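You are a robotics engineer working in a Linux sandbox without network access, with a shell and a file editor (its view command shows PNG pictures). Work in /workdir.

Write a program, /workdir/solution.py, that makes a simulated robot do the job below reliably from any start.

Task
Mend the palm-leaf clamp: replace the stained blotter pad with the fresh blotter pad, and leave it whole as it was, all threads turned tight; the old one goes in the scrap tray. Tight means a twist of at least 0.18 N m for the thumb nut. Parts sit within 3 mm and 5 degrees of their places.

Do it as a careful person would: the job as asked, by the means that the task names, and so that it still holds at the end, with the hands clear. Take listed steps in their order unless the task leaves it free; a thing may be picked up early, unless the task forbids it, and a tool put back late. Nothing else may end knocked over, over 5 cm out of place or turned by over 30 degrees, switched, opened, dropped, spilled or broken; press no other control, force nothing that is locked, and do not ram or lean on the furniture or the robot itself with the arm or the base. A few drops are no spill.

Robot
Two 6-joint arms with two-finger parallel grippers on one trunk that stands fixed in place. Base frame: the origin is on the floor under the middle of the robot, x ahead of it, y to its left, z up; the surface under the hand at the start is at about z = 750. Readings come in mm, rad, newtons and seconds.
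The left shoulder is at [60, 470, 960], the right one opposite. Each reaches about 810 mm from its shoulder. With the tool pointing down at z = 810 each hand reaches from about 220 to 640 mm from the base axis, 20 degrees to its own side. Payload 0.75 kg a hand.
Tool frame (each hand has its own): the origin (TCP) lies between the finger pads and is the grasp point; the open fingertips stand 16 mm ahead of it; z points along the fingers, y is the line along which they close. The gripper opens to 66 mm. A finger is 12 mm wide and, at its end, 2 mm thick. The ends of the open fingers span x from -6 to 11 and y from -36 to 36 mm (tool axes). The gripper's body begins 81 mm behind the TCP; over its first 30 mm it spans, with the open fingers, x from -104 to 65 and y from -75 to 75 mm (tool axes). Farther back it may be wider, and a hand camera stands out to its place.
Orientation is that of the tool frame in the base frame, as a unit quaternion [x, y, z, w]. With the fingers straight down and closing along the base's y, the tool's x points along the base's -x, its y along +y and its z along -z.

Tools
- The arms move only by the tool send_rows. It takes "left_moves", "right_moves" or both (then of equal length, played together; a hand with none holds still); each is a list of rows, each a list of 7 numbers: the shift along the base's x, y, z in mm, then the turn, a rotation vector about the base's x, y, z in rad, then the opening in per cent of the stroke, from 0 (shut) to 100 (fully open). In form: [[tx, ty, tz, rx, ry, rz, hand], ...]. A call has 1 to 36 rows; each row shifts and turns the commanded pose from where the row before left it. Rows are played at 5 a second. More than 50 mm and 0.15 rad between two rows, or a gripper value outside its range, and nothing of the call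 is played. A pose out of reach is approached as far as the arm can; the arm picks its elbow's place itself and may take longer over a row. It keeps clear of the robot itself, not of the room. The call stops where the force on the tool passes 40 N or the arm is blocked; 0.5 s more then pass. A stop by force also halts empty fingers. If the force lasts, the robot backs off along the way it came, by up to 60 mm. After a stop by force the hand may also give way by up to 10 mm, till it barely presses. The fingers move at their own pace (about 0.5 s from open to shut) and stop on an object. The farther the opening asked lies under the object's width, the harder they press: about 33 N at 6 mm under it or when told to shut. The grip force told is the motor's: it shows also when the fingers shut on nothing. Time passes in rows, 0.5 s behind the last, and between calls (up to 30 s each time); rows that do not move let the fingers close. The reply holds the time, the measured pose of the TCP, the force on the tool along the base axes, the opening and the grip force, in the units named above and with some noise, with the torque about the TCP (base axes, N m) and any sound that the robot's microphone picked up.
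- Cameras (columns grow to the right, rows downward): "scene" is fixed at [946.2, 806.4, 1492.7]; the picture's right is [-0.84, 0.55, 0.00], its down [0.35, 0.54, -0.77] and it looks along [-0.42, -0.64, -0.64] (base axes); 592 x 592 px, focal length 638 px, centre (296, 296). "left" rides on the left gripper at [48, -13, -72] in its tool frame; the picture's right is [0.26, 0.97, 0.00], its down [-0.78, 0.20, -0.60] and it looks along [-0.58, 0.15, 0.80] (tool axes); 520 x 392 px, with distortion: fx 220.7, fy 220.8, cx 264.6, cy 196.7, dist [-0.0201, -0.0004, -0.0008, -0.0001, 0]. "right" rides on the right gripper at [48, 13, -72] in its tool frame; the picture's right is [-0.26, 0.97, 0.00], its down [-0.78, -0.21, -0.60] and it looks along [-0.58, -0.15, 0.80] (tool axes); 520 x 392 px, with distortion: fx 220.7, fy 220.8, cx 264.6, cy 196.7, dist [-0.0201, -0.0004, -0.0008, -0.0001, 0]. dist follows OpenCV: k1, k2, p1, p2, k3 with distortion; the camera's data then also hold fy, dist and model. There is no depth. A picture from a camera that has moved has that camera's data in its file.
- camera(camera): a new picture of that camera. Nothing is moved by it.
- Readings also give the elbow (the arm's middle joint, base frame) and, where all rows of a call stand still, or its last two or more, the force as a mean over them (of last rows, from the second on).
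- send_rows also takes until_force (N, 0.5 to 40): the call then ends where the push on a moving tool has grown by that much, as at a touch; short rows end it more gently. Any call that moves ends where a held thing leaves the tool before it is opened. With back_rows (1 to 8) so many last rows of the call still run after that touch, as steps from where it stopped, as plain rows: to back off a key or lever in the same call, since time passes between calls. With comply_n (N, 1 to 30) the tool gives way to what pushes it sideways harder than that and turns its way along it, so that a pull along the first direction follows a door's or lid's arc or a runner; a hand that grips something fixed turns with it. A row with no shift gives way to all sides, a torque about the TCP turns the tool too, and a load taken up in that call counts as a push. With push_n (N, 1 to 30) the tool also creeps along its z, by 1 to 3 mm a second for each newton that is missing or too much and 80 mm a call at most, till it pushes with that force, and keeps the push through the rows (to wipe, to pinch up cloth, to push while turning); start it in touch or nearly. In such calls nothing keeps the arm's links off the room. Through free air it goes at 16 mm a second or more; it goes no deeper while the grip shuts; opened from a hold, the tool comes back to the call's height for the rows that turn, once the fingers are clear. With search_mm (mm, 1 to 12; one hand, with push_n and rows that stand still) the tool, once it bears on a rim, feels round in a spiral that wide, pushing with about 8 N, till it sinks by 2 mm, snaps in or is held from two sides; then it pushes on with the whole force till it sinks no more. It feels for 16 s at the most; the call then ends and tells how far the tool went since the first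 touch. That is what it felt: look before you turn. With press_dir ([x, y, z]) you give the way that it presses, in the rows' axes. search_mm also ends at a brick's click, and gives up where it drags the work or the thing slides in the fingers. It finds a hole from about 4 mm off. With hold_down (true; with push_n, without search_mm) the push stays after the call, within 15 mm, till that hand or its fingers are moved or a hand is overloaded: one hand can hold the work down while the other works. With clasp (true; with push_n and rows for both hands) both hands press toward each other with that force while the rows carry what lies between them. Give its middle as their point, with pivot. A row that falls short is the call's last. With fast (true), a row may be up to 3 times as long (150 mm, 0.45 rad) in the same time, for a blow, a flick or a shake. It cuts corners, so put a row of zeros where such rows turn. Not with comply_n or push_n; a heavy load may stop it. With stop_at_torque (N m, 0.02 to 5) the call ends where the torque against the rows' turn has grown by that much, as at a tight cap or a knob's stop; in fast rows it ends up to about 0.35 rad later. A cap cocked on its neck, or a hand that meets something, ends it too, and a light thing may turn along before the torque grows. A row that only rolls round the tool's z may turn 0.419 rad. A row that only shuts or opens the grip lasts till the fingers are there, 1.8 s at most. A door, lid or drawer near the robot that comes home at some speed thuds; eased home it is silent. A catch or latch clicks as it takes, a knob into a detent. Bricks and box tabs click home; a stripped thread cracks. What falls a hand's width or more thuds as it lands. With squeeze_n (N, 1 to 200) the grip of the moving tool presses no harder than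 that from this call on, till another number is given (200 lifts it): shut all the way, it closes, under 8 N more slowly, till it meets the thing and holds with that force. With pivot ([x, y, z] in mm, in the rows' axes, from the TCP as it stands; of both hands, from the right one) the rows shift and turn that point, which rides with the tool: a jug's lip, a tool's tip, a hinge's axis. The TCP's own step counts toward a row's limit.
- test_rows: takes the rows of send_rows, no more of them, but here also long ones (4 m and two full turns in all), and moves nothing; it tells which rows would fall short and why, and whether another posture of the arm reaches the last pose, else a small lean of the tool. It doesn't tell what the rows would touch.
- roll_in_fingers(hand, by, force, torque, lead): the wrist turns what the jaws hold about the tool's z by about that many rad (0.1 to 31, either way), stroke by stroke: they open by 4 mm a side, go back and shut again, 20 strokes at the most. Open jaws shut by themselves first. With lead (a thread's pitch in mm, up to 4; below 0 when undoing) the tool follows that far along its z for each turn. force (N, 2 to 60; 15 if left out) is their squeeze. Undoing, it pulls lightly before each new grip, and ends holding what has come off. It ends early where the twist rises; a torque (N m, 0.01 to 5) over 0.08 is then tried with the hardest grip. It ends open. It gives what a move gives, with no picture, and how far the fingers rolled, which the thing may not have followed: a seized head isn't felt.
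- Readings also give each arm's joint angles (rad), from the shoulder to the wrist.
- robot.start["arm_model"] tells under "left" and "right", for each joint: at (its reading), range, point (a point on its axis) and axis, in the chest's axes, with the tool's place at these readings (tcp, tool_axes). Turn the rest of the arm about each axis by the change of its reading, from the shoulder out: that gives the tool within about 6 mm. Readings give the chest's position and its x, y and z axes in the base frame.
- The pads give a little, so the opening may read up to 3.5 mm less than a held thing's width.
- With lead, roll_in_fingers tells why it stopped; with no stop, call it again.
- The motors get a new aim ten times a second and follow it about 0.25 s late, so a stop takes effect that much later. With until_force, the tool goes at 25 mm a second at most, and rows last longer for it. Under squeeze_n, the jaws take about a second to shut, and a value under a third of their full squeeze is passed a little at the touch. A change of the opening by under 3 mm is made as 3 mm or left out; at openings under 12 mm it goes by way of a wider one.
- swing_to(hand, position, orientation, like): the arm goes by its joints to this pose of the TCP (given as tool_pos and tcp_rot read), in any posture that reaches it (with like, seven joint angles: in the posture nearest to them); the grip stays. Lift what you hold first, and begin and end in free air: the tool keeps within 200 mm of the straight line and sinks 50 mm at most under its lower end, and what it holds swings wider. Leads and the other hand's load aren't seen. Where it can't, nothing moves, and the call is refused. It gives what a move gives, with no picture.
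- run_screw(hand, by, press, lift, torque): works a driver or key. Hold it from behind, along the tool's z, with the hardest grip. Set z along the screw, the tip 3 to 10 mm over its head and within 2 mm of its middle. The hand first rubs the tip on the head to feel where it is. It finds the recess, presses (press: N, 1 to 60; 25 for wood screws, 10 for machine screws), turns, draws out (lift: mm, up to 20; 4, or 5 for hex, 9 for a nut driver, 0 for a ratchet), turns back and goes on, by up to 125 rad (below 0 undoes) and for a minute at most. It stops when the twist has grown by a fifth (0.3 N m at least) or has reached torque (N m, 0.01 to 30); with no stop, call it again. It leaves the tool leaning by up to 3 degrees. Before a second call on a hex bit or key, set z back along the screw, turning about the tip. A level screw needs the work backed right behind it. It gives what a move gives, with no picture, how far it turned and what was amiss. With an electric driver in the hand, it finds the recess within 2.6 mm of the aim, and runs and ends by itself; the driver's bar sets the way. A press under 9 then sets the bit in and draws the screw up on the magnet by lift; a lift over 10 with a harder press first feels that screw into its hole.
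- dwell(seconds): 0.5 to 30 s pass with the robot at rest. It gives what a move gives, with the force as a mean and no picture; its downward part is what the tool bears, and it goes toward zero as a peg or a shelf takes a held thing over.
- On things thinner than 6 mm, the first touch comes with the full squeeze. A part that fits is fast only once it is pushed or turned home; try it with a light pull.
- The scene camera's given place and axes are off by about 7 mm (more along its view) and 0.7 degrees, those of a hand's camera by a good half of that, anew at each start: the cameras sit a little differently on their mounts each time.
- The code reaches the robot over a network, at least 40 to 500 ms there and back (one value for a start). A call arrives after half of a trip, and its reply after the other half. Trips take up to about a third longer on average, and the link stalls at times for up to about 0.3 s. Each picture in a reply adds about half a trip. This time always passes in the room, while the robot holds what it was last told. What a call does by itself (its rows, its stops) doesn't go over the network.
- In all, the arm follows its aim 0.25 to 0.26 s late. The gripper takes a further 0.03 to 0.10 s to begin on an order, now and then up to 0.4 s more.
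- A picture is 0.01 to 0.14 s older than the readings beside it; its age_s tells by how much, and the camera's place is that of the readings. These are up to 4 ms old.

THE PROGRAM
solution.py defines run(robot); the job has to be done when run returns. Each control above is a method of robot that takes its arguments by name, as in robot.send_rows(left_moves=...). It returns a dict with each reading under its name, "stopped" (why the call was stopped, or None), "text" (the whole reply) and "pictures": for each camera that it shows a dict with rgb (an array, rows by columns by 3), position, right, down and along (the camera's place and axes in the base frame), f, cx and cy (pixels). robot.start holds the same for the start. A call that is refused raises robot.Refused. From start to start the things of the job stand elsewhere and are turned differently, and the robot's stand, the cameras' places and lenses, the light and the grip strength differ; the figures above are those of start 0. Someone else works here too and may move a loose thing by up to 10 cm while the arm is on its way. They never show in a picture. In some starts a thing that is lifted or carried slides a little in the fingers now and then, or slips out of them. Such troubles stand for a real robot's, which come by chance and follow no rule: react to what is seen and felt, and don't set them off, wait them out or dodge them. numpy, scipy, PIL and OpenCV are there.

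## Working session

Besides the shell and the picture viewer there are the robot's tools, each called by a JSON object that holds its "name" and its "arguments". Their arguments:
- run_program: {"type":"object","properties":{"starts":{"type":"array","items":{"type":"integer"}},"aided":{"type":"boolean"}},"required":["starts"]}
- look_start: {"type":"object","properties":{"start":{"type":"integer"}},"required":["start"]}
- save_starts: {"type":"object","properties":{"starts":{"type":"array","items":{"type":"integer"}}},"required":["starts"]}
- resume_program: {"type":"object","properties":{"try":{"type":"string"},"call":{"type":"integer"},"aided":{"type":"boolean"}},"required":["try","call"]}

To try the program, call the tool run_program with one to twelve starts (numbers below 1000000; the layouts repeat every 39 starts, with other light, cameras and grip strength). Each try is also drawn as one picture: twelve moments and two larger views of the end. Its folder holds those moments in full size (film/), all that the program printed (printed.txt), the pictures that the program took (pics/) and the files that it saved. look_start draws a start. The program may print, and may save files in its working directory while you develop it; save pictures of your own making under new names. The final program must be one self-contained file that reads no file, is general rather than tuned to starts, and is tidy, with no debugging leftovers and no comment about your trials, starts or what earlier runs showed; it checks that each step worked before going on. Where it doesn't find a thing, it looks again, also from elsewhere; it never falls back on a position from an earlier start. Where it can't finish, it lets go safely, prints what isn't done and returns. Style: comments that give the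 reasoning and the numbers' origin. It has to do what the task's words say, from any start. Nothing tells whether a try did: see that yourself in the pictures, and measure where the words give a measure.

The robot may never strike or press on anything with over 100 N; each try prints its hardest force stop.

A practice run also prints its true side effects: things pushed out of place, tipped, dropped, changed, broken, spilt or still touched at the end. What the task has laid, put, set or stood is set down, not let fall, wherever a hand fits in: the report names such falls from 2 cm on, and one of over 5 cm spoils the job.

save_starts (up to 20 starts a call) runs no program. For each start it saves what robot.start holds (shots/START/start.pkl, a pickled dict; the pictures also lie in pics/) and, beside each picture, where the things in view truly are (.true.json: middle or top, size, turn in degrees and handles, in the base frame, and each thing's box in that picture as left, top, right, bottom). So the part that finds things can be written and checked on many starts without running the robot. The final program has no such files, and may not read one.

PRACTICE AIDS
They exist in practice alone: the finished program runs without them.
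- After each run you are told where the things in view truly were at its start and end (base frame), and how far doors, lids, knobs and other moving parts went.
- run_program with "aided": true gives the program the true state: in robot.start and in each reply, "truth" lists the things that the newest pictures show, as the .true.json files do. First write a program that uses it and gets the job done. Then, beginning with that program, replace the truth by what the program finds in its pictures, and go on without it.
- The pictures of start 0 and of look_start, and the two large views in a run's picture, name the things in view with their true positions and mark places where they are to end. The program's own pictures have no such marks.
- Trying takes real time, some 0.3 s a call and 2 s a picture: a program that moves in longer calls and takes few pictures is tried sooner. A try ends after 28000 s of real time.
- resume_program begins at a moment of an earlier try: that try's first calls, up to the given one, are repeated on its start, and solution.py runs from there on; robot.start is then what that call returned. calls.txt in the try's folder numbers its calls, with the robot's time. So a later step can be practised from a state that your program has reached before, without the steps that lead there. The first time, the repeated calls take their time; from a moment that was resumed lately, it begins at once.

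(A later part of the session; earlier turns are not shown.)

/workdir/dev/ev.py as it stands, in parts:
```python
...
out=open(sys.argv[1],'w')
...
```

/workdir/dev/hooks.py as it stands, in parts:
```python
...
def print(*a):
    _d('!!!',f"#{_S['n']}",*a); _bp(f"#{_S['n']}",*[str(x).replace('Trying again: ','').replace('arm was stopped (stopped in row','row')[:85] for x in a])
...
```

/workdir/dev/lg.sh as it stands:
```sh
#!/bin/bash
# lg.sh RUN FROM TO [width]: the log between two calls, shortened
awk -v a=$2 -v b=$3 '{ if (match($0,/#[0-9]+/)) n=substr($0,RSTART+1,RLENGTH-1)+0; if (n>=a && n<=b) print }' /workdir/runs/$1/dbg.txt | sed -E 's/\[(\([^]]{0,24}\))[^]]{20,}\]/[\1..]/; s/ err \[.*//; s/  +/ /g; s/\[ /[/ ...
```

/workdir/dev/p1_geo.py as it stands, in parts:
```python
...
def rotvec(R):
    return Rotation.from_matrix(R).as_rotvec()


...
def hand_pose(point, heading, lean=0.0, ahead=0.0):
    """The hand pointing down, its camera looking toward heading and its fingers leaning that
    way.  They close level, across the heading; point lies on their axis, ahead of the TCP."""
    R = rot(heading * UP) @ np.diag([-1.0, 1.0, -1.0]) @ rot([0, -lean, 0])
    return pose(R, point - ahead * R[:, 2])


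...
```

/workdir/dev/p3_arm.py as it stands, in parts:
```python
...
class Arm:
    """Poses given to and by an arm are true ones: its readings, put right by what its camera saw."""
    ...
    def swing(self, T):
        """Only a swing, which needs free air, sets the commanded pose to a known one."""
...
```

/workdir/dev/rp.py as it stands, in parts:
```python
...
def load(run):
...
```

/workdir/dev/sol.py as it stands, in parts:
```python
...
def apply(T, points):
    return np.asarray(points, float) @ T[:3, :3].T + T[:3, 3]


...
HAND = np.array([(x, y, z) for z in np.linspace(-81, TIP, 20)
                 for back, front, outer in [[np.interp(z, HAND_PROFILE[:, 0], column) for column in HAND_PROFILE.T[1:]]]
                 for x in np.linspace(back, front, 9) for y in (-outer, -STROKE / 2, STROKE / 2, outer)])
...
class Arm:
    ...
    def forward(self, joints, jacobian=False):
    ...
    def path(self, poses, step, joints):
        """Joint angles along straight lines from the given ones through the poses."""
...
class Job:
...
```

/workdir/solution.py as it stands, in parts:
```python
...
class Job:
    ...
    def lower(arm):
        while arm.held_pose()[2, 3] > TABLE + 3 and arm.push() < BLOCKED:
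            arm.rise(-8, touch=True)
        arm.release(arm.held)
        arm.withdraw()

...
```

```bash
cd /workdir && dev/lg.sh 036_start108 262 376 170 | grep -v ' down l' | cut -c1-170 | head -120
```

```text
 #262 move* l [403. 185. 879.] miss [-0.3 0.5 -5.7] [0.4 0.7 -0. ] F [1.0, -1.3, -6.8] r 461
 #263 hold stained pad [(0.98, 0)] OK gap 49.3 moved [-0.5 0.2 0.2] [0. -0.1 -0.1] at [402.6 165.2 857.6] tilt [0.8 -0.5] true [409.0, 167.0, 857.0] -90.0 1
#263 t=451.1 set_down ['left']
 #264 move l [250. -74. 797.] miss [-3.5 1.3 -3.1] [0.5 0.2 -0.3] F [-3.5, 9.9, 1.1] r 577
 #265 hold stained pad [(1.0, 0)] OK gap 49.3 moved [-0. -0.2 -0.3] [0.3 0.1 -0. ] at [246.5 -93.6 778.3] tilt [0.5 -0.3] true [255.0, -93.0, 778.0] -90.0 0
 #267 down* l [250. -74. 769.] miss [0.4 -1.1 1.6] [-0.2 -0.1 0. ] F [1.4, -3.5, 5.1] r 576
 #270 move l [251. -77. 818.] miss [-0.6 1.1 -8.6] [0.9 0.1 0. ] F [0.6, -2.4, -5.0] r 580
 #271 see l stained pad [(1.0, 0)] OK [250.3 -95.2 750. ] 90.0 true [259.0, -95.0, 755.0] -90.0 0
#271 t=467.0 take_plate ['right', 'stained pad']
 #272 move l [230. 330. 990.] miss [-3.1 -1. 1. ] [-0.5 -0.5 -0. ] F [4.0, -4.7, 1.1] r 318
 #273 move r [250. -115. 826.] miss [-0.8 2.1 -1.4] [-0.3 -0.2 0.3] F [1.5, 1.6, 3.6] r 407
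 #274 see r stained pad [(0.92, 1)] OK [260.1 -95.3 750. ] 90.5 true [259.0, -95.0, 755.0] -90.0 0
 #275 down r [260. -115. 781.] miss [1.9 -1.8 -0.6] [0. -0.1 -0.3] F [1.5, 1.8, -0.1] r 407
 #276 down r [260. -115. 781.] miss [-1.1 -0.5 -1.6] [-0.1 -0. -0.2] F [1.1, 0.9, 0.2] r 407
 #277 down r [260. -115. 781.] miss [-0.6 0.3 0.1] [0.1 0.2 -0.1] F [0.2, -0.1, 0.9] r 407
 #278 see r stained pad [(1.0, 5)] OK [263. -92.3 750. ] 90.6 true [259.0, -95.0, 755.0] -90.0 0
 #279 down r [263. -112. 771.] miss [-0.7 -1.9 -0.6] [-0.5 0.1 -0. ] F [-2.8, -4.7, 0.2] r 411
 #280 grip stained pad gap 49.3 force 32.1 moved [0.2 0.2 0.1]
 #281 move* r [263. -114. 808.] miss [-0.6 -0.4 -0.4] [-0.2 0.1 0.2] F [0.6, 0.3, -6.9] r 413
 #282 hold stained pad [(0.99, 0)] OK gap 49.3 moved [0.2 -0.3 0.8] [0.5 0.2 -0.6] at [262. -92.5 792.8] tilt [0.6 0.4] true [257.0, -95.0, 792.0] -90.0 0
#282 t=495.3 set_down ['right', 'scrap tray']
 #283 move r [279. -199. 813.] miss [2.6 -0.6 0.8] [-0.1 -0. 0.4] F [1.2, 0.8, -6.1] r 352
 #284 see r scrap tray [(0.87, 2)] OK [388.1 -194.7 750. ] 91.5 true [380.0, -175.0, 761.0] -90.0 0
 #285 move r [388. -217. 813.] miss [-1.9 -0.6 -0.7] [-0.1 0.1 -0.1] F [0.4, -0.2, -6.6] r 417
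 #286 hold stained pad [(0.99, 0)] OK gap 49.3 moved [-0.1 0. 0.2] [0. 0.2 -0. ] at [386.2 -195.4 798.5] tilt [0.1 0.2] true [380.0, -199.0, 796.0] -89.0 0
 #287 down r [388. -217. 798.] miss [-0.6 0.8 -0.5] [-0. -0.2 0.1] F [-0.5, 0.0, -1.0] r 415
 #288 see r scrap tray [(0.85, 1)] OK [387.6 -183.2 750. ] 90.7 true [380.0, -175.0, 761.0] -90.0 0
 #289 down* r [388. -205. 771.] miss [-0. -0.2 3.9] [0.2 -0. -0.2] F [-0.9, -1.0, 8.2] r 420
 #292 move r [388. -205. 820.] miss [1.9 -0.2 0.5] [0.1 0.2 0.2] F [-0.4, 0.1, -5.7] r 424
 #293 see r stained pad [(1.0, 9)] OK [384.9 -183.7 754.1] 90.6 true [380.0, -187.0, 759.0] -90.0 0
=== #293 t=515.1 STEP put the fresh pad on
#293 t=515.1 take_plate ['right', 'fresh pad']
 #294 move r [518. -77. 827.] miss [0.7 -1.5 -1.5] [-0.5 0.3 0.2] F [-13.5, -9.5, 1.2] r 583
 #295 see r fresh pad [(0.99, 4)] OK [516.2 -26.5 750. ] 99.1 true [514.0, -30.0, 755.0] -82.0 0
 #296 down r [523. -71. 782.] miss [1.1 -0.9 1.8] [-0.1 -0.3 -0.1] F [-2.4, -1.3, 0.8] r 580
 #297 down r [523. -71. 782.] miss [1.5 -0.8 -3.5] [0.2 0.2 -0. ] F [8.0, 6.2, -0.1] r 580
 #298 down r [523. -71. 782.] miss [-1.1 -1.2 0.8] [-0.1 0.2 0.3] F [0.1, 0.6, 1.4] r 580
 #299 down r [523. -71. 782.] miss [0.4 -0. 1.5] [0. -0.2 0. ] F [-1.8, -1.0, -0.2] r 580
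 #300 down r [523. -71. 782.] miss [-1.3 -0.8 -2.5] [-0.3 0.2 -0.1] F [4.3, 2.5, 0.0] r 580
 #301 see r fresh pad [(0.99, 0)] OK [516.5 -26.4 750. ] 99.1 true [514.0, -30.0, 755.0] -82.0 0
 #302 down r [524. -71. 782.] miss [-0.1 0.9 0.9] [0.3 0.1 0.1] F [6.3, 4.3, 0.4] r 580
 #303 see r fresh pad [(1.0, 0)] OK [516.3 -26.5 750. ] 99.0 true [514.0, -30.0, 755.0] -82.0 0
 #304 down r [523. -71. 772.] miss [-1. -1.1 -1.9] [-0.2 0.5 -0. ] F [-9.1, -6.8, 1.0] r 579
 #305 grip fresh pad gap 49.0 force 32.2 moved [0.8 0.3 0.2]
 #306 move* r [523. -72. 802.] miss [-2.2 -2.1 -8. ] [-0.7 0.5 0.2] F [2.1, 1.5, -6.7] r 580
 #307 hold fresh pad [(1.0, 0)] OK gap 49.0 moved [0.1 -0.5 0.1] [0.2 -0.3 -0.8] at [514. -28.7 777.9] tilt [0.7 0.4] true [511.0, -33.0, 778.0] -83.0 1
#307 t=545.5 set_down ['right']
 #308 move r [250. -141. 797.] miss [-0.7 2.5 2.1] [0.1 -0.4 0. ] F [2.3, 0.8, 3.1] r 327
 #309 hold fresh pad [(1.0, 0)] OK gap 49.0 moved [-0. -0. -0.1] [0. 0.1 -0. ] at [249.4 -92.5 784.1] tilt [-0.4 0. ] true [245.0, -96.0, 785.0] -91.0 1
 #310 down r [250. -141. 782.] miss [-0.3 0.1 -0.6] [-0. 0.1 -0.1] F [-0.1, -0.6, -1.3] r 326
 #311 down* r [250. -141. 769.] miss [-0. 0.6 4. ] [0.2 -0.2 0. ] F [2.9, 2.4, -0.1] r 326
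 #314 move r [250. -141. 819.] miss [0.2 -1.1 6.9] [0.3 -0.5 0.1] F [-0.7, 0.0, -5.4] r 328
 #315 see r fresh pad [(0.99, 0)] OK [249.8 -93.6 750. ] 90.2 true [246.0, -98.0, 755.0] -90.0 0
#315 t=562.3 sight_posts ['left']
 #316 move r [230. -330. 990.] miss [-1.9 -0.1 3.9] [0.6 -0.8 0.4] F [5.0, 3.9, 0.9] r 318
 #317 move l [402. 185. 899.] miss [3.1 -0.1 -0.5] [0.1 0.1 0. ] F [1.0, -0.6, 3.6] r 466
 #318 see l clamp [(0.98, 0)] OK [403.3 165.3 750. ] 89.9 true [410.0, 166.0, 797.0] -90.0 0
 posts [-0.1 0.15 0.04] [403.1 165.2] 89.98
 #319 move l [403. 185. 869.] miss [0.9 0.2 -1.1] [-0. -0. 0.1] F [0.7, 0.0, 3.9] r 458
 #320 see l clamp [(1.0, 0)] OK [403.4 164.8 750. ] 89.9 true [410.0, 166.0, 797.0] -90.0 0
 posts [0. 0.2 0.09] [403.2 164.8] 89.98
#320 t=573.9 take_plate ['left', 'fresh pad']
 #321 move l [250. -74. 826.] miss [-2.2 0.3 1.2] [-0.1 -0.2 -0.2] F [0.0, -0.9, 2.7] r 579
 #322 see l fresh pad [(1.0, 0)] OK [236.6 -98.9 750. ] 89.5 true [246.0, -98.0, 755.0] -90.0 0
!!! #322 Trying again: the left hand can't get round the fresh pad.
 #325 move l [248. -73. 885.] miss [-0.3 1.3 -9. ] [0.7 0.2 -0. ] F [0.2, -2.8, -4.6] r 587
#325 t=583.4 take_plate ['right', 'fresh pad']
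#325 t=583.4 pull_clear ['right', 'fresh pad']
 #326 move l [230. 330. 990.] miss [0.2 0.6 3.4] [-0.2 -0.2 0.1] F [4.5, -3.9, 0.4] r 318
 #327 move r [241. -99. 829.] miss [-0.6 0.3 5.6] [0.4 -0.1 0. ] F [1.2, 2.3, 3.4] r 440
 #328 see r fresh pad [(1.0, 0)] OK [249.2 -94.5 750. ] 90.2 true [246.0, -98.0, 755.0] -90.0 0
 #329 down r [253. -95. 784.] miss [1.8 -0.3 1.3] [0.3 -0. 0.1] F [0.4, 1.7, 0.4] r 447
 #331 move* r [241. -94. 837.] miss [-2. -1.3 -5.1] [-0.1 0.2 0.4] F [0.0, 0.6, -5.4] r 442
#331 t=606.0 find_again ['fresh pad']
 #332 see r fresh pad askew [(1.0, 9), (1.0, 9)] OK [236.8 -93.4 749.6] 87.2 true [233.0, -97.0, 755.0] -94.0 0
 #333 see r left nut [(0.25, 0), (0.2, 0)] FAIL [254.3 101.7 750.7] 1.2 true [260.0, 105.0, 758.0] 161.0 0
 #334 see r right nut [(0.2, 0), (0.18, 0)] FAIL [253.9 69.6 750.9] 0.6 true [260.0, 72.0, 758.0] 157.0 0
 #335 move r [239. -95. 960.] miss [-0.8 -0.5 -6.9] [-0.1 0.3 0.4] F [0.0, 0.8, -4.5] r 476
 #337 move r [235. 32. 950.] miss [-2.6 -0.1 -5.4] [-0.4 0.3 0.1] F [-4.7, -12.5, -1.5] r 564
 #338 see r left nut [(1.0, 0), (1.0, 0)] OK [259.7 105.3 749.5] 1.2 true [260.0, 105.0, 758.0] 161.0 0
 #339 see r right nut [(1.0, 0)] OK [260.4 73.8 748.4] 0.6 true [260.0, 72.0, 758.0] 157.0 0
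 TRUTH
#339 t=621.1 pull_clear ['right', 'fresh pad']
 #340 move r [241. -94. 829.] miss [-1.1 -0.7 -0.8] [0.2 -0.1 0.1] F [1.5, 0.6, 2.5] r 443
 #341 see r fresh pad askew [(1.0, 0)] OK [237.2 -93.7 749.8] 87.2 true [233.0, -97.0, 755.0] -94.0 0
 #342 down r [241. -94. 784.] miss [0. 1.3 -1.4] [0.1 0.1 -0.2] F [0.8, 2.5, -0.8] r 439
 #344 move* r [269. -91. 837.] miss [0.6 -1.5 -8.1] [0.1 0. 0.3] F [-0.3, -0.2, -5.5] r 460
#344 t=639.6 find_again ['fresh pad']
 #345 see r fresh pad askew [(1.0, 36), (1.0, 9)] OK [256.7 -93.7 750. ] 93.6 true [253.0, -98.0, 755.0] -87.0 0
 #346 see r right nut [(0.17, 0), (0.17, 0)] FAIL [260.4 73.8 748.4] 0.6 true [260.0, 72.0, 758.0] 157.0 0
 #347 move r [269. -93. 960.] miss [-0.5 -1.6 -8.2] [-0.2 -0. 0.2] F [-0.3, 1.3, -5.6] r 493
 #349 move r [235. 4. 950.] miss [-1.1 -0.5 -2.8] [-0.1 -0.2 0. ] F [-3.6, -10.1, -1.2] r 539
 #350 see r right nut [(1.0, 0)] OK [260.3 74. 749. ] 0.6 true [260.0, 72.0, 758.0] 157.0 0
 TRUTH
 #351 move r [258. -114. 826.] miss [1.4 1.1 -0.3] [0.4 -0.2 -0.2] F [0.1, 1.2, 2.8] r 412
 #352 see r fresh pad askew [(0.88, 11), (0.88, 9)] OK [256.9 -94.6 750.3] 93.5 true [253.0, -98.0, 755.0] -87.0 0
 #353 down r [258. -115. 781.] miss [0.9 1.9 0.7] [0. -0. 0.1] F [0.4, 0.4, -0.4] r 407
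 #354 down r [258. -115. 781.] miss [-0.4 0.1 0.8] [0.2 0.1 -0.1] F [0.4, 2.1, 1.4] r 407
 #355 see r fresh pad askew [(1.0, 0)] OK [257.4 -93.9 749.3] 93.4 true [253.0, -98.0, 755.0] -87.0 0
 #356 down r [259. -114. 770.] miss [-1.3 -1.5 -1.5] [-0.3 0.2 -0.3] F [-1.4, -3.2, -0.9] r 407
 #357 grip fresh pad gap 49.0 force 31.2 moved [0.4 -0.1 0.1]
 #358 move* r [258. -116. 802.] miss [0.1 0.4 -1.1] [-0. 0. 0.1] F [0.6, 0.6, -6.7] r 409
 #359 hold fresh pad [(1.0, 0)] OK gap 49.0 moved [-0.2 -0.1 0. ] [0.1 0.3 -0.4] at [256.6 -93.7 786.3] tilt [0.1 0.3] true [252.0, -97.0, 787.0] -87.0 0
#359 t=681.6 set_down ['right']
 #360 move r [250. -117. 796.] miss [0.8 -0.3 -0.9] [0.4 -0.1 0.2] F [1.1, 1.4, 2.7] r 403
 #361 hold fresh pad [(1.0, 0)] OK gap 49.0 moved [0. -0. 0.] [-0.1 -0.1 0. ] at [250.8 -95.2 781.3] tilt [-0.2 -0.4] true [246.0, -99.0, 782.0] -90.0 1
 #362 down r [250. -117. 781.] miss [1.1 0.3 -0.5] [0.2 -0.2 -0.1] F [0.9, 0.9, -0.2] r 402
 #363 down* r [250. -117. 768.] miss [-0.5 1. 1. ] [-0. 0.1 -0. ] F [-0.9, -0.9, 1.1] r 401
 #366 move r [250. -116. 814.] miss [-1. 0.9 -0.6] [0.3 -0.2 0.1] F [1.4, 2.2, -6.0] r 406
 #367 see r fresh pad [(0.87, 1)] OK [248.3 -92.9 750. ] 89.9 true [244.0, -97.0, 755.0] -91.0 0
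#367 t=695.2 sight_posts ['left']
 #368 move r [230. -330. 990.] miss [0.8 0.8 2.6] [0.3 -0.4 0.1] F [4.6, 3.9, 0.1] r 318
 #369 move l [403. 185. 899.] miss [0.8 1.7 5.2] [-0.2 -0.3 -0.1] F [1.0, -0.7, 3.0] r 467
 #370 see l clamp [(1.0, 0)] OK [403.6 164.6 750. ] 89.9 true [410.0, 166.0, 797.0] -90.0 0
 posts [0. 0.45 0.13] [403.1 164.6] 90.04
 #371 move l [403. 185. 869.] miss [0.7 -0.6 -1.4] [-0.1 -0.3 0.3] F [1.0, -1.2, 3.4] r 459
 #372 see l clamp [(0.97, 0)] OK [403.5 164.1 750. ] 89.9 true [410.0, 166.0, 797.0] -90.0 0
 posts [0.1 0.3 0.18] [403.2 164.2] 90.04
#372 t=707.6 take_plate ['left', 'fresh pad']
 #373 move l [248. -73. 826.] miss [-1. -0.6 1.1] [-0.4 0.1 -0.1] F [-0.7, -1.8, 2.7] r 578
```

```bash
cd /workdir && dev/lg.sh 036_start128 345 402 170 | grep -av '^ File\|^ ~\|^ \^' | head -70; head -c 1500 runs/036_start88/calls.txt; grep -a -n '^21[4-5]' runs/036_start88/calls.txt | cut -c1-600
```

```text
 #345 move* l [516. 184. 882.] miss [1.2 0.3 -5.5] [0.4 0.6 -0.1] F [1.8, -1.7, -7.3] r 551
 #346 hold pale bundle [(1.0, 0)] OK gap 49.3 moved [0.7 0.1 -0.1] [0.1 0.2 -0.3] at [516.7 165.3 858.8] tilt [0.7 -0.2] true [511.0, 165.0, 859.0] -90.0 1
#346 t=722.6 set_down ['left']
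 #347 move l [341. 312. 827.] miss [3.8 1.3 3.3] [-0.1 -0.7 -0.2] F [2.6, -1.8, -5.5] r 329
 #348 hold pale bundle [(0.97, 0)] OK gap 49.3 moved [0. -0. 0.] [-0.2 -0. 0. ] at [345.4 294.6 812.8] tilt [-0.8 0.1] true [339.0, 294.0, 814.0] -90.0 1
 #349 down l [341. 312. 812.] miss [1.2 0.8 0.7] [0.1 -0.2 0.3] F [1.4, -0.7, -0.3] r 327
 #350 down* l [341. 312. 798.] miss [-0.7 -0.5 0.7] [-0.1 0. 0.1] F [-0.2, 0.1, 5.6] r 325
 #353 move l [341. 312. 844.] miss [1.2 -0.6 1.8] [-0.1 0.1 -0.3] F [0.5, 0.0, -6.0] r 333
 #354 see l pale bundle [(0.92, 0)] OK [340.9 292.3 776. ] 90.4 true [335.0, 293.0, 782.0] -90.0 0
=== #354 t=740.6 STEP put the stained pad into the scrap tray
#354 t=740.6 take_plate ['left', 'stained pad']
 #355 move l [515. 184. 864.] miss [-1.3 -0.2 -0.9] [-0.3 0.1 -0.1] F [0.7, -0.9, 3.5] r 546
 #356 see l clamp [(1.0, 0)] OK [515.1 164.4 750. ] 90.1 true [510.0, 165.0, 797.0] -90.0 0
 #357 down l [515. 184. 819.] miss [-1.7 -0.5 -2. ] [0. 0.2 -0.1] F [-3.4, 2.4, 0.2] r 540
 #358 down l [515. 184. 819.] miss [1.3 -0.8 0.3] [-0.2 -0.2 0. ] F [2.0, 0.5, 0.9] r 540
 #359 down l [515. 184. 819.] miss [0. -1.2 0.4] [-0. -0. -0.2] F [0.7, -1.7, 1.3] r 540
 #360 down l [515. 184. 819.] miss [-0.4 -0.5 -0.9] [-0.1 0.1 -0.1] F [-4.8, 2.2, 1.3] r 540
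 #361 see l clamp [(0.98, 0)] OK [515.2 163.9 750. ] 90.1 true [510.0, 165.0, 797.0] -90.0 0
 #362 down l [515. 184. 809.] miss [-0.2 1.7 -1. ] [-0. 0.2 0. ] F [-2.2, 1.0, -0.9] r 539
 #363 grip stained pad gap 49.3 force 32.8 moved [0. -0. 0.]
 #364 move* l [515. 186. 879.] miss [-0.7 1.7 -5.4] [0.5 0.7 0.3] F [1.9, -0.6, -6.6] r 550
 #365 hold stained pad [(0.95, 0)] OK gap 49.3 moved [1. 0.2 -0.2] [0.1 -0.1 -0.1] at [514.1 166.7 858.2] tilt [0.7 -0.6] true [509.0, 166.0, 859.0] -90.0 1
#365 t=769.4 set_down ['left']
 #366 move l [340. -34. 797.] miss [-3.2 0.3 -3.1] [0.1 0.2 -0.2] F [-2.4, 3.8, 1.2] r 578
 #367 hold stained pad [(1.0, 0)] OK gap 49.3 moved [0. -0.2 -0.3] [0.2 0.1 0. ] at [336.9 -54.6 778.6] tilt [0.3 -0.1] true [332.0, -55.0, 776.0] -90.0 0
 #368 down l [340. -34. 782.] miss [-0.4 2.9 -3.9] [0.6 0.5 0.1] F [-3.7, 7.2, -0.7] r 577
 #369 down l [340. -34. 782.] miss [0.8 -0.5 -0.3] [0.1 -0. 0.1] F [-6.8, 11.1, -0.4] r 577
 #370 down* l [340. -34. 769.] miss [0.1 0.2 4.2] [-0.3 -0.2 0.2] F [-0.9, 1.3, 3.1] r 577
 #373 move l [340. -34. 818.] miss [0.4 0.5 -4.8] [0.4 0. 0.3] F [0.5, -1.4, -5.6] r 578
 #374 see l stained pad [(1.0, 2)] OK [340.2 -54.6 750. ] 90.1 true [336.0, -55.0, 755.0] -90.0 0
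#374 t=790.7 take_plate ['right', 'stained pad']
 #375 move l [230. 330. 990.] miss [-1.1 -0.2 3. ] [-0.6 -0.8 -0.1] F [3.5, -4.5, 1.2] r 318
 #376 move r [340. -75. 826.] miss [-2.5 1.8 -0.5] [-0.1 0.5 0.3] F [-0.2, 0.9, 2.4] r 488
 #377 see r stained pad [(1.0, 0)] OK [336.9 -52.8 750. ] 90.6 true [336.0, -55.0, 755.0] -90.0 0
 #378 down r [337. -73. 781.] miss [0.6 -1.5 -2.6] [0. 0.2 -0.2] F [-2.3, -2.4, 0.5] r 484
 #379 down r [337. -73. 781.] miss [0.2 -0.6 -0.3] [0.1 -0.1 -0.2] F [0.8, 0.1, -0.6] r 484
 #380 see r stained pad [(1.0, 0)] OK [336.7 -52.1 750. ] 90.6 true [336.0, -55.0, 755.0] -90.0 0
 #381 down r [337. -72. 771.] miss [-0.5 0.7 0.5] [-0.1 0.1 -0. ] F [-4.6, -5.2, 0.4] r 484
 #382 grip stained pad gap 49.3 force 32.7 moved [0.9 1.3 1. ]
 #383 move* r [337. -70. 803.] miss [0.4 -0.2 -2.1] [-0.4 0.1 0.1] F [1.3, 3.2, -6.3] r 487
 #384 hold stained pad [(1.0, 0)] OK gap 49.3 moved [1.5 -0. 0.5] [0.1 -0.2 0.1] at [337.5 -50.9 784.3] tilt [0.2 0.2] true [337.0, -53.0, 784.0] -90.0 0
#384 t=818.8 set_down ['right', 'scrap tray']
 #385 move r [382. -195. 816.] miss [0.7 -2.7 1.4] [-0.2 0.3 0.3] F [-0.8, 0.3, -6.6] r 427
 #386 see r scrap tray [(0.98, 0)] OK [483.1 -173. 750. ] 90.6 true [480.0, -175.0, 761.0] -90.0 0
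 #387 move r [483. -192. 816.] miss [0.3 -0.6 -0.1] [-0.1 -0.2 -0.2] F [5.2, 3.1, -4.7] r 508
 #388 hold stained pad [(0.99, 0)] OK gap 49.3 moved [-0.1 -0. 0. ] [-0.2 0. 0. ] at [483.6 -173.7 798.9] tilt [-0.4 0.1] true [482.0, -174.0, 800.0] -90.0 0
 #389 down r [483. -192. 801.] miss [-1.5 0.6 -1.3] [-0.3 0.1 -0.1] F [-7.1, -4.8, -0.2] r 507
 #390 see r scrap tray [(0.9, 0)] OK [482.5 -178.2 750. ] 90.4 true [480.0, -175.0, 761.0] -90.0 0
 #391 down* r [483. -198. 774.] miss [0.4 1.2 1.5] [-0.1 -0.2 0.1] F [-2.4, -1.2, 0.3] r 502
 #394 move r [483. -196. 822.] miss [0.5 -0.2 -2.4] [-0.1 0.2 -0.1] F [1.8, 0.4, -5.3] r 507
 #395 see r stained pad [(0.99, 0)] OK [485.6 -176.9 754. ] 90.3 true [483.0, -177.0, 759.0] -90.0 0
=== #395 t=841.3 STEP put the fresh pad on
#395 t=841.3 take_plate ['right', 'fresh pad']
#395 t=841.3 pull_clear ['right', 'fresh pad']
 #396 move r [614. -195. 829.] miss [-0.1 -2.1 1. ] [0.1 0. 0.1] F [-13.9, -6.8, 0.7] r 575
 #397 see r fresh pad [(1.0, 0)] OK [614. -194.5 750. ] 96.1 true [614.0, -194.0, 755.0] -84.0 0
 #398 down r [610. -195. 784.] miss [-1.4 -0.4 -2.5] [0.1 0.1 0.3] F [-8.9, -4.1, 1.6] r 569
 #400 move* r [596. -198. 839.] miss [-0.9 -1.3 -19.3] [-0.4 0.4 -0.3] F [1.3, 0.3, -5.8] r 552
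#400 t=860.1 find_again ['fresh pad']
 #401 see r fresh pad askew [(1.0, 9), (1.0, 9)] OK [602. -197.3 750. ] 96.5 true [601.0, -198.0, 755.0] -84.0 0
Traceback (most recent call last):
1 1.7 s swing_to
2 1.8 s camera
3 3.0 s swing_to
4 3.1 s camera
5 4.3 s swing_to
6 4.4 s camera
7 6.4 s swing_to
8 6.5 s camera
9 7.7 s swing_to
10 7.8 s camera
11 9.0 s swing_to
12 9.1 s camera
13 12.0 s send_rows
14 12.1 s camera
15 14.7 s send_rows
16 14.7 s camera
17 18.4 s send_rows
18 18.4 s camera
19 20.7 s send_rows
20 20.7 s camera
21 25.8 s send_rows
22 25.9 s camera
23 28.2 s send_rows
24 28.3 s camera
25 31.4 s send_rows
26 31.5 s camera
27 34.5 s send_rows
28 37.8 s send_rows
29 37.8 s camera
30 40.5 s send_rows
31 40.6 s camera
32 43.5 s send_rows
33 43.6 s camera
34 45.4 s send_rows
35 45.5 s camera
36 47.3 s send_rows
37 47.3 s camera
38 51.4 s send_rows
39 58.8 s send_rows
40 58.9 s camera
41 61.6 s send_rows
42 61.7 s camera
43 65.0 s send_rows
44 65.1 s camera
45 66.2 s send_rows
46 68.8 s send_rows
47 69.8 s send_rows
48 72.2 s send_rows
49 72.2 s camera
50 73.3 s send_rows
51 75.5 s send_rows
52 76.5 s send_rows
53 78.7 s send_rows
54 78.8 s camera
55 79.9 s send_rows
56 82.0 s send_rows
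57 83.0 s send_rows
58 85.2 s send_rows
59 85.3 s camera
60 86.4 s send_rows
61 88.6 s send_rows
62 89.6 s send_rows
63 91.8 s send_rows
64 91.9 s camera
65 93.1 s send_rows
66 95.3 s send_rows
67 96.3 s send_rows
68 98.5 s send_rows
69 98.6 s camera
70 99.7 s send_rows
71 101.9 s send_rows
72 102.9 s send_rows
73 105.1 s send_rows
74 105.2 s camera
75 106.3 s send_rows
76 108.5 s send_rows
77 109.5 s send_rows
78 111.7 s send_rows
79 111.8 s camera
80 112.9 s send_rows
8214:214 308.2 s camera
215:215 311.0 s send_rows
```

```bash
cd /workdir && cat > dev/stand.py <<'E'
import sys,glob,pickle; sys.path.insert(0,'/workdir/dev')
import sol; from sol import *
np.set_printoptions(precision=1,suppress=True,linewidth=200)
Job.look_over=Job.finish
for run in sorted(sum((glob.glob('/workdir/runs/'+a+'*') for a in sys.argv[1:]),[])):
    job=pickle.load(open(run+'/ck_0.pkl','rb'))[0]; A={a.name:a for a in job.arms}; out=[]
    for e in pickle.load(open(run+'/lag.pkl','rb')):
        a=A[e['arm']]; T=a.forward(e['path'][-1]); R=a.forward(e['end']); C=a.forward(e['cmd'])
        if e['settle'] and T[0,3]<262 and T[2,3]<778 and e['noise']:
            body=apply(C,HAND[HAND[:,2]<-75])
            out.append(f"{e['n']}{e['arm'][0]} cmd{C[:3,3].round(0)} bx{body[:,0].min():.0f} bz{body[body[:,0].argmin(),2]:.0f} dz{R[2,3]-T[2,3]:.1f}")
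    print(run[-11:],' | '.join(out[:5]))
E
python dev/stand.py 036 035 030 | cut -c1-330
```

```text
030_start40 525l cmd[257.  69. 785.] bx180 bz864 dz0.8 | 527l cmd[258.  68. 778.] bx181 bz857 dz-0.9
030_start41 
030_start48 
030_start49 267r cmd[263. -61. 777.] bx184 bz857 dz-0.4 | 311l cmd[259. -41. 781.] bx173 bz856 dz-0.4 | 415l cmd[255. 234. 775.] bx168 bz851 dz-1.1
030_start50 
030_start69 346l cmd[250. -34. 781.] bx174 bz866 dz-0.6
030_start71 
030_start73 312l cmd[256. -40. 780.] bx177 bz860 dz1.0 | 420l cmd[257. 232. 777.] bx174 bz854 dz0.9
030_start76 
030_start77 570l cmd[257.  69. 780.] bx179 bz861 dz0.4 | 662l cmd[258.  24. 783.] bx180 bz891 dz0.3 | 664l cmd[259.  23. 783.] bx181 bz890 dz-0.2 | 666l cmd[258.  23. 783.] bx180 bz890 dz0.9 | 668l cmd[257.  23. 782.] bx179 bz890 dz0.1
030_start82 309r cmd[262. -61. 778.] bx184 bz859 dz-0.6 | 448l cmd[263. 240. 776.] bx185 bz858 dz-0.2 | 465l cmd[263. 178. 777.] bx187 bz859 dz-0.3 | 485l cmd[262. -24. 783.] bx186 bz864 dz-0.3
030_start89 
035_start42 
035_start44 
035_start45 
035_start46 
035_start47 
035_start52 348l cmd[262. -40. 786.] bx189 bz868 dz0.2 | 502l cmd[259. -41. 785.] bx187 bz867 dz2.3 | 503l cmd[259. -41. 784.] bx186 bz866 dz1.4
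035_start54 
035_start55 
36_start100 314r cmd[250.  78. 790.] bx172 bz871 dz-0.6 | 315r cmd[251.  77. 791.] bx173 bz871 dz2.1 | 316r cmd[251.  76. 790.] bx173 bz870 dz1.4 | 318r cmd[251.  77. 779.] bx173 bz859 dz0.2 | 444r cmd[ 253. -270.  775.] bx174 bz856 dz-0.8
36_start107 
36_start108 275r cmd[ 265. -120.  782.] bx185 bz860 dz-0.5 | 276r cmd[ 263. -119.  783.] bx183 bz861 dz-1.5 | 277r cmd[ 264. -119.  783.] bx184 bz862 dz0.1 | 279r cmd[ 263. -117.  774.] bx183 bz852 dz-0.6 | 356r cmd[ 259. -119.  774.] bx173 bz852 dz-1.4
36_start128 
036_start78 355r cmd[ 254. -113.  777.] bx174 bz856 dz0.7 | 399l cmd[252. -83. 783.] bx175 bz861 dz-0.2 | 501l cmd[257. 265. 776.] bx178 bz853 dz0.2 | 527l cmd[258.  93. 779.] bx180 bz856 dz-0.1 | 625l cmd[257.  59. 780.] bx180 bz851 dz0.3
036_start79 
036_start80 
036_start83 350r cmd[ 250. -103.  778.] bx170 bz860 dz-0.3 | 508l cmd[255. 283. 774.] bx169 bz849 dz-0.6 | 546l cmd[255. 114. 783.] bx168 bz854 dz-0.2 | 548l cmd[256. 114. 775.] bx168 bz847 dz0.2 | 655l cmd[251.  79. 781.] bx166 bz873 dz0.2
036_start88 204l cmd[257.  -6. 787.] bx172 bz828 dz2.1 | 205l cmd[257.  -6. 785.] bx172 bz826 dz-1.3 | 207l cmd[257.  -6. 780.] bx172 bz821 dz2.8 | 209l cmd[257.  -7. 779.] bx172 bz820 dz3.1 | 211l cmd[257.  -6. 778.] bx171 bz819 dz3.2
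036_start90 327l cmd[254. -75. 782.] bx176 bz864 dz-2.6 | 328l cmd[254. -75. 783.] bx177 bz865 dz1.9 | 346r cmd[ 252. -108.  775.] bx174 bz855 dz0.2 | 367l cmd[255. -81. 780.] bx177 bz863 dz0.8 | 455l cmd[260. 276. 775.] bx182 bz856 dz0.1
036_start92 
036_start94 300l cmd[260. -70. 782.] bx182 bz862 dz0.6 | 388l cmd[258. 278. 776.] bx182 bz856 dz0.4 | 417l cmd[259. 108. 779.] bx182 bz859 dz-0.4 | 516r cmd[ 256. -251.  775.] bx176 bz857 dz-0.2
```

```bash
cd /workdir && cp solution.py /tmp/sol_dev.py && cat dev/p1_geo.py dev/p2_vis.py dev/p3_arm.py > solution.py && cat >> solution.py <<'E'

def run(robot):
    f=open('out.txt','w'); first=[2]
    for name in ('left','right'):
        arm=Arm(robot,name,[])
        S=hand_pose((300,100*arm.side,900),arm.heading)
        arm.swing(S); C=arm.command
        def ok(T):
            mid=T.copy(); mid[0,3]=max(320,T[0,3])
            rows=[[*(mid[:3,3]-C[:3,3]).tolist(),*rotvec(mid[:3,:3]@C[:3,:3].T).tolist(),100],[*(T[:3,3]-mid[:3,3]).tolist(),0,0,0,100]]
            r=robot.test_rows(**{name+'_moves':rows}); t=r['text']
            bad='short' in t and 'no row' not in t.lower() and 'none' not in t.lower()
            if first[0]>0 or (bad and first[0]>-3): first[0]-=1; print(T[:3,3],list(r.keys()),t[:500],file=f,flush=True)
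            return t
        good=ok(hand_pose((320,100*arm.side,800),arm.heading))[:40]
        ok(hand_pose((190,100*arm.side,770),arm.heading))
        cases=[(y,z,h,l) for y in (0,100,250) for z,h,l in ((770,1,0),(780,1,0),(790,1,0),(800,1,0),(770,0,0),(770,.5,0),(770,1,.4),(770,0,-.3))]
        if name=='right': cases=cases[8:12]
        for y,z,h,l in cases:
            lo,hi=150,300
            if ok(hand_pose((hi,y*arm.side,z),h*arm.heading,l))[:40]!=good: print(name,y,z,h,l,'never',file=f,flush=True); continue
            while hi-lo>1.5:
                m=(lo+hi)/2; t=ok(hand_pose((m,y*arm.side,z),h*arm.heading,l))
                if t[:40]==good: hi=m
                else: lo=m; why=t
            print(name,y,z,h,l,round(hi,1),why[:130].replace('\n',' '),file=f,flush=True)
        arm.swing(hand_pose((230,330*arm.side,990),arm.heading/2))
E
```

```text
(no output)
```

{"name": "run_program", "arguments": {"starts": [0], "aided": true}}

```text
start 0: the program ran to its end; ended at 102 s after 232 calls; force stops 0; side effects: none; picture: runs/037_start0/film.png
truly, at the start (base frame, mm): blotter pad middle [410.0, 65.0, 770.0], turned -90.0 degrees; dark leaf bundle middle [410.0, 65.0, 781.0], turned -90.0 degrees; fresh blotter pad middle [494.0, -174.0, 755.0], turned -91.0 degrees; pale leaf bundle middle [410.0, 65.0, 804.0], turned -90.0 degrees; blotter pad middle [410.0, 65.0, 816.0], turned -90.0 degrees; clamp board middle [410.0, 65.0, 829.0], turned -90.0 degrees; thumb nut middle [410.0, 130.0, 845.0], turned -90.0 degrees; thumb nut middle [410.0, 0.0, 845.0], turned -90.0 degrees; stained blotter pad middle [410.0, 65.0, 793.0], turned -90.0 degrees; scrap top [380.0, -275.0, 754.0], turned -90.0 degrees; clamp bed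 middle [410.0, 65.0, 797.0], turned -90.0 degrees; leaflet middle [428.0, 453.0, 883.0], turned -91.0 degrees; scrap tray middle [380.0, -275.0, 761.0], turned -90.0 degrees; fanned book middle [680.0, -12.0, 853.0], turned -71.0 degrees; toppled book middle [718.0, 175.0, 765.0], turned -174.0 degrees
truly, at the end (base frame, mm): blotter pad middle [410.0, 65.0, 770.0], turned -90.0 degrees; dark leaf bundle middle [410.0, 65.0, 781.0], turned -90.0 degrees; fresh blotter pad middle [494.0, -174.0, 755.0], turned -91.0 degrees; pale leaf bundle middle [410.0, 65.0, 804.0], turned -90.0 degrees; blotter pad middle [410.0, 65.0, 816.0], turned -90.0 degrees; clamp board middle [410.0, 65.0, 829.0], turned -90.0 degrees; thumb nut middle [410.0, 130.0, 845.0], turned -90.0 degrees; thumb nut middle [410.0, 0.0, 845.0], turned -90.0 degrees; stained blotter pad middle [410.0, 65.0, 793.0], turned -90.0 degrees; scrap top [380.0, -275.0, 754.0], turned -90.0 degrees; leaflet middle [428.0, 453.0, 883.0], turned -91.0 degrees; scrap tray middle [380.0, -275.0, 761.0], turned -90.0 degrees; clamp bed middle [410.0, 65.0, 797.0], turned -90.0 degrees
```

```bash
cd /workdir; cp /tmp/sol_dev.py solution.py; cut -c1-520 runs/037_start0/out.txt | head -60
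```

```text
[320. 100. 800.] ['stopped', 'text', 'every row is in reach', 'truth', 'pictures'] every row is in reach
[190. 100. 770.] ['stopped', 'text', 'left hand would fall short', 'truth', 'pictures'] left hand would fall short: row 2 (row 2: the arm would meet the robot's body; short by 49.0 mm and 0.0 rad; no clear posture reaches the last pose from here)
[225.   0. 770.] ['stopped', 'text', 'left hand would fall short', 'truth', 'pictures'] left hand would fall short: row 2 (row 2: the arm would meet the robot's body; short by 15.0 mm and 0.0 rad; no clear posture reaches the last pose from here; it does with the tool turned by [0.0, 0.262, 0.0] rad about the base axes)
[234.375   0.    770.   ] ['stopped', 'text', 'left hand would fall short', 'truth', 'pictures'] left hand would fall short: row 2 (row 2: the arm would meet the robot's body; short by 5.0 mm and 0.0 rad; no clear posture reaches the last pose from here; it does with the tool turned by [0.0, 0.262, 0.0] rad about the base axes)
[235.546875   0.       770.      ] ['stopped', 'text', 'left hand would fall short', 'truth', 'pictures'] left hand would fall short: row 2 (row 2: the arm would meet the robot's body; short by 4.0 mm and 0.0 rad; no clear posture reaches the last pose from here; it does with the tool turned by [0.0, 0.262, 0.0] rad about the base axes)
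left 0 770 1 0 236.7 left hand would fall short: row 2 (row 2: the arm would meet the robot's body; short by 4.0 mm and 0.0 rad; no clear posture reach
left 0 780 1 0 236.7 left hand would fall short: row 2 (row 2: the arm would meet the robot's body; short by 4.0 mm and 0.0 rad; no clear posture reach
left 0 790 1 0 235.5 left hand would fall short: row 2 (row 2: the arm would meet the robot's body; short by 4.0 mm and 0.0 rad; no clear posture reach
left 0 800 1 0 233.2 left hand would fall short: row 2 (row 2: the arm would meet the robot's body; short by 4.0 mm and 0.0 rad; no clear posture reach
left 0 770 0 0 205.1 left hand would fall short: row 2 (row 2: the arm would meet the robot's body; short by 4.0 mm and 0.0 rad; no clear posture reach
left 0 770 0.5 0 237.9 left hand would fall short: row 2 (row 2: the arm would meet the robot's body; short by 4.0 mm and 0.0 rad; no clear posture reach
left 0 770 1 0.4 250.8 left hand would fall short: row 2 (row 2: the arm would meet the robot's body; short by 4.0 mm and 0.0 rad; no clear posture reach
left 0 770 0 -0.3 188.7 left hand would fall short: row 2 (row 2: the arm would meet the robot's body; short by 4.0 mm and 0.0 rad; no clear posture reach
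left 100 770 1 0 236.7 left hand would fall short: row 2 (row 2: the arm would meet the robot's body; short by 4.0 mm and 0.0 rad; no clear posture reach
left 100 780 1 0 235.5 left hand would fall short: row 2 (row 2: the arm would meet the robot's body; short by 4.0 mm and 0.0 rad; no clear posture reach
left 100 790 1 0 234.4 left hand would fall short: row 2 (row 2: the arm would meet the robot's body; short by 4.0 mm and 0.0 rad; no clear posture reach
left 100 800 1 0 233.2 left hand would fall short: row 2 (row 2: the arm would meet the robot's body; short by 4.0 mm and 0.0 rad; no clear posture reach
left 100 770 0 0 205.1 left hand would fall short: row 2 (row 2: the arm would meet the robot's body; short by 4.0 mm and 0.0 rad; no clear posture reach
left 100 770 0.5 0 237.9 left hand would fall short: row 2 (row 2: the arm would meet the robot's body; short by 4.0 mm and 0.0 rad; no clear posture reach
left 100 770 1 0.4 250.8 left hand would fall short: row 2 (row 2: the arm would meet the robot's body; short by 3.0 mm and 0.0 rad; no clear posture reach
left 100 770 0 -0.3 188.7 left hand would fall short: row 2 (row 2: the arm would meet the robot's body; short by 4.0 mm and 0.0 rad; no clear posture reach
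left 250 770 1 0 235.5 left hand would fall short: row 2 (row 2: the arm would meet the robot's body; short by 4.0 mm and 0.0 rad; no clear posture reach
left 250 780 1 0 235.5 left hand would fall short: row 2 (row 2: the arm would meet the robot's body; short by 4.0 mm and 0.0 rad; no clear posture reach
left 250 790 1 0 235.5 left hand would fall short: row 2 (row 2: the arm would meet the robot's body; short by 4.0 mm and 0.0 rad; no clear posture reach
left 250 800 1 0 233.2 left hand would fall short: row 2 (row 2: the arm would meet the robot's body; short by 4.0 mm and 0.0 rad; no clear posture reach
left 250 770 0 0 205.1 left hand would fall short: row 2 (row 2: the arm would meet the robot's body; short by 4.0 mm and 0.0 rad; no clear posture reach
left 250 770 0.5 0 237.9 left hand would fall short: row 2 (row 2: the arm would meet the robot's body; short by 4.0 mm and 0.0 rad; no clear posture reach
left 250 770 1 0.4 249.6 left hand would fall short: row 2 (row 2: the arm would meet the robot's body; short by 4.0 mm and 0.0 rad; no clear posture reach
left 250 770 0 -0.3 188.7 left hand would fall short: row 2 (row 2: the arm would meet the robot's body; short by 4.0 mm and 0.0 rad; no clear posture reach
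right 100 770 1 0 236.7 right hand would fall short: row 2 (row 2: the arm would meet the robot's body; short by 4.0 mm and 0.0 rad; no clear posture reac
right 100 780 1 0 235.5 right hand would fall short: row 2 (row 2: the arm would meet the robot's body; short by 4.0 mm and 0.0 rad; no clear posture reac
right 100 790 1 0 234.4 right hand would fall short: row 2 (row 2: the arm would meet the robot's body; short by 4.0 mm and 0.0 rad; no clear posture reac
right 100 800 1 0 233.2 right hand would fall short: row 2 (row 2: the arm would meet the robot's body; short by 4.0 mm and 0.0 rad; no clear posture reac
```

```bash
cd /workdir; cat > dev/stand2.py <<'E'
import sys,glob,pickle; sys.path.insert(0,'/workdir/dev')
import sol; from sol import *
Job.look_over=Job.finish
N={'stained pad':'stained blotter pad','fresh pad':'fresh blotter pad','left nut':'thumb nut','right nut':'thumb nut'}
for run in sorted(sum((glob.glob('/workdir/runs/'+a+'*') for a in sys.argv[1:]),[])):
    out={}
    for e in pickle.load(open(run+'/log.pkl','rb')):
        if e['kind']!='locate' or not e['ok']: continue
        a,t=pickle.loads(e['state'])
        if t.name not in N or e['pose'][0,3]>350 or t.askew: continue
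        tr=[x for x in e['truth'] or [] if x['name']==N[t.name] and 'centre' in x]
        if not tr: continue
        c=min(tr,key=lambda x:np.linalg.norm(e['pose'][:3,3]-x['centre']))['centre']
        own=a.forward(e['joints']+a.error); read=a.forward(e['joints'])
        if own[2,3]>790: continue
        f=lambda T:apply(T,HAND[HAND[:,2]<-75])[:,0].min()
        out[a.name[0]+t.name[:2]]=f"own{e['pose'][0,3]-c[0]:+.0f} read{e['pose'][0,3]-c[0]+f(read)-f(own):+.0f}"
    print(run[-11:],' | '.join(k+' '+v for k,v in out.items()))
E
python dev/stand2.py 036 030
```

```text
030_start40 rst own+1 read-3 | lfr own-1 read-1 | lle own-1 read-1 | lri own-0 read-0
030_start41 rst own+0 read-3 | lfr own+0 read+0 | lle own+0 read-1 | lri own+1 read-0
030_start48 rst own-6 read-2 | lfr own-14 read-7 | lle own-11 read-5 | lri own-12 read-3
030_start49 rst own+2 read-2 | lfr own-2 read-12 | lle own-1 read-11 | lri own-2 read-12
030_start50 rst own-6 read-3 | lle own+5 read+1 | lri own+5 read+1
030_start69 rst own+1 read+1 | lfr own-8 read-5 | lle own-8 read-5 | lri own-8 read-5
030_start71 
030_start73 lfr own-7 read-8 | lle own-5 read-8 | rri own-3 read-4
030_start76 rst own+3 read-4 | lfr own+7 read-10 | lle own+8 read-12 | lri own+7 read-19
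030_start77 rst own-1 read+3 | lfr own-5 read-4 | lle own-5 read-5 | lri own-5 read-4
030_start82 rst own-3 read-5 | lfr own+2 read+1 | lle own+3 read+1 | lri own+3 read+1
030_start89 rst own+0 read-4 | lfr own+3 read+7 | lle own+7 read+1 | lri own+6 read+1
36_start100 rst own-1 read-1 | lle own+10 read+8 | rri own-2 read-3
36_start107 rst own+3 read+4 | lfr own-6 read-5 | lle own-4 read-3 | lri own-4 read-3
36_start108 rst own+4 read+2
36_start128 rst own+1 read-2
036_start78 rst own-2 read-3 | lfr own-4 read-3 | lle own-4 read-4 | lri own-4 read-5
036_start79 rst own-0 read-4 | lfr own-2 read+0 | lle own-1 read-1 | lri own-1 read-0
036_start80 rst own-2 read-7 | lfr own+1 read+1 | lle own+1 read-1 | lri own+2 read+0
036_start83 rst own+7 read-5 | lfr own+16 read+6 | lle own+15 read-1 | lri own+16 read-3
036_start88 
036_start90 lfr own-0 read-0 | lle own+2 read-1 | rri own+3 read+0
036_start92 rst own-3 read-7 | lfr own-8 read-6 | lle own-6 read-7 | lri own-6 read-6
036_start94 lfr own+4 read+3 | lle own+5 read+2 | rri own+8 read-2
```

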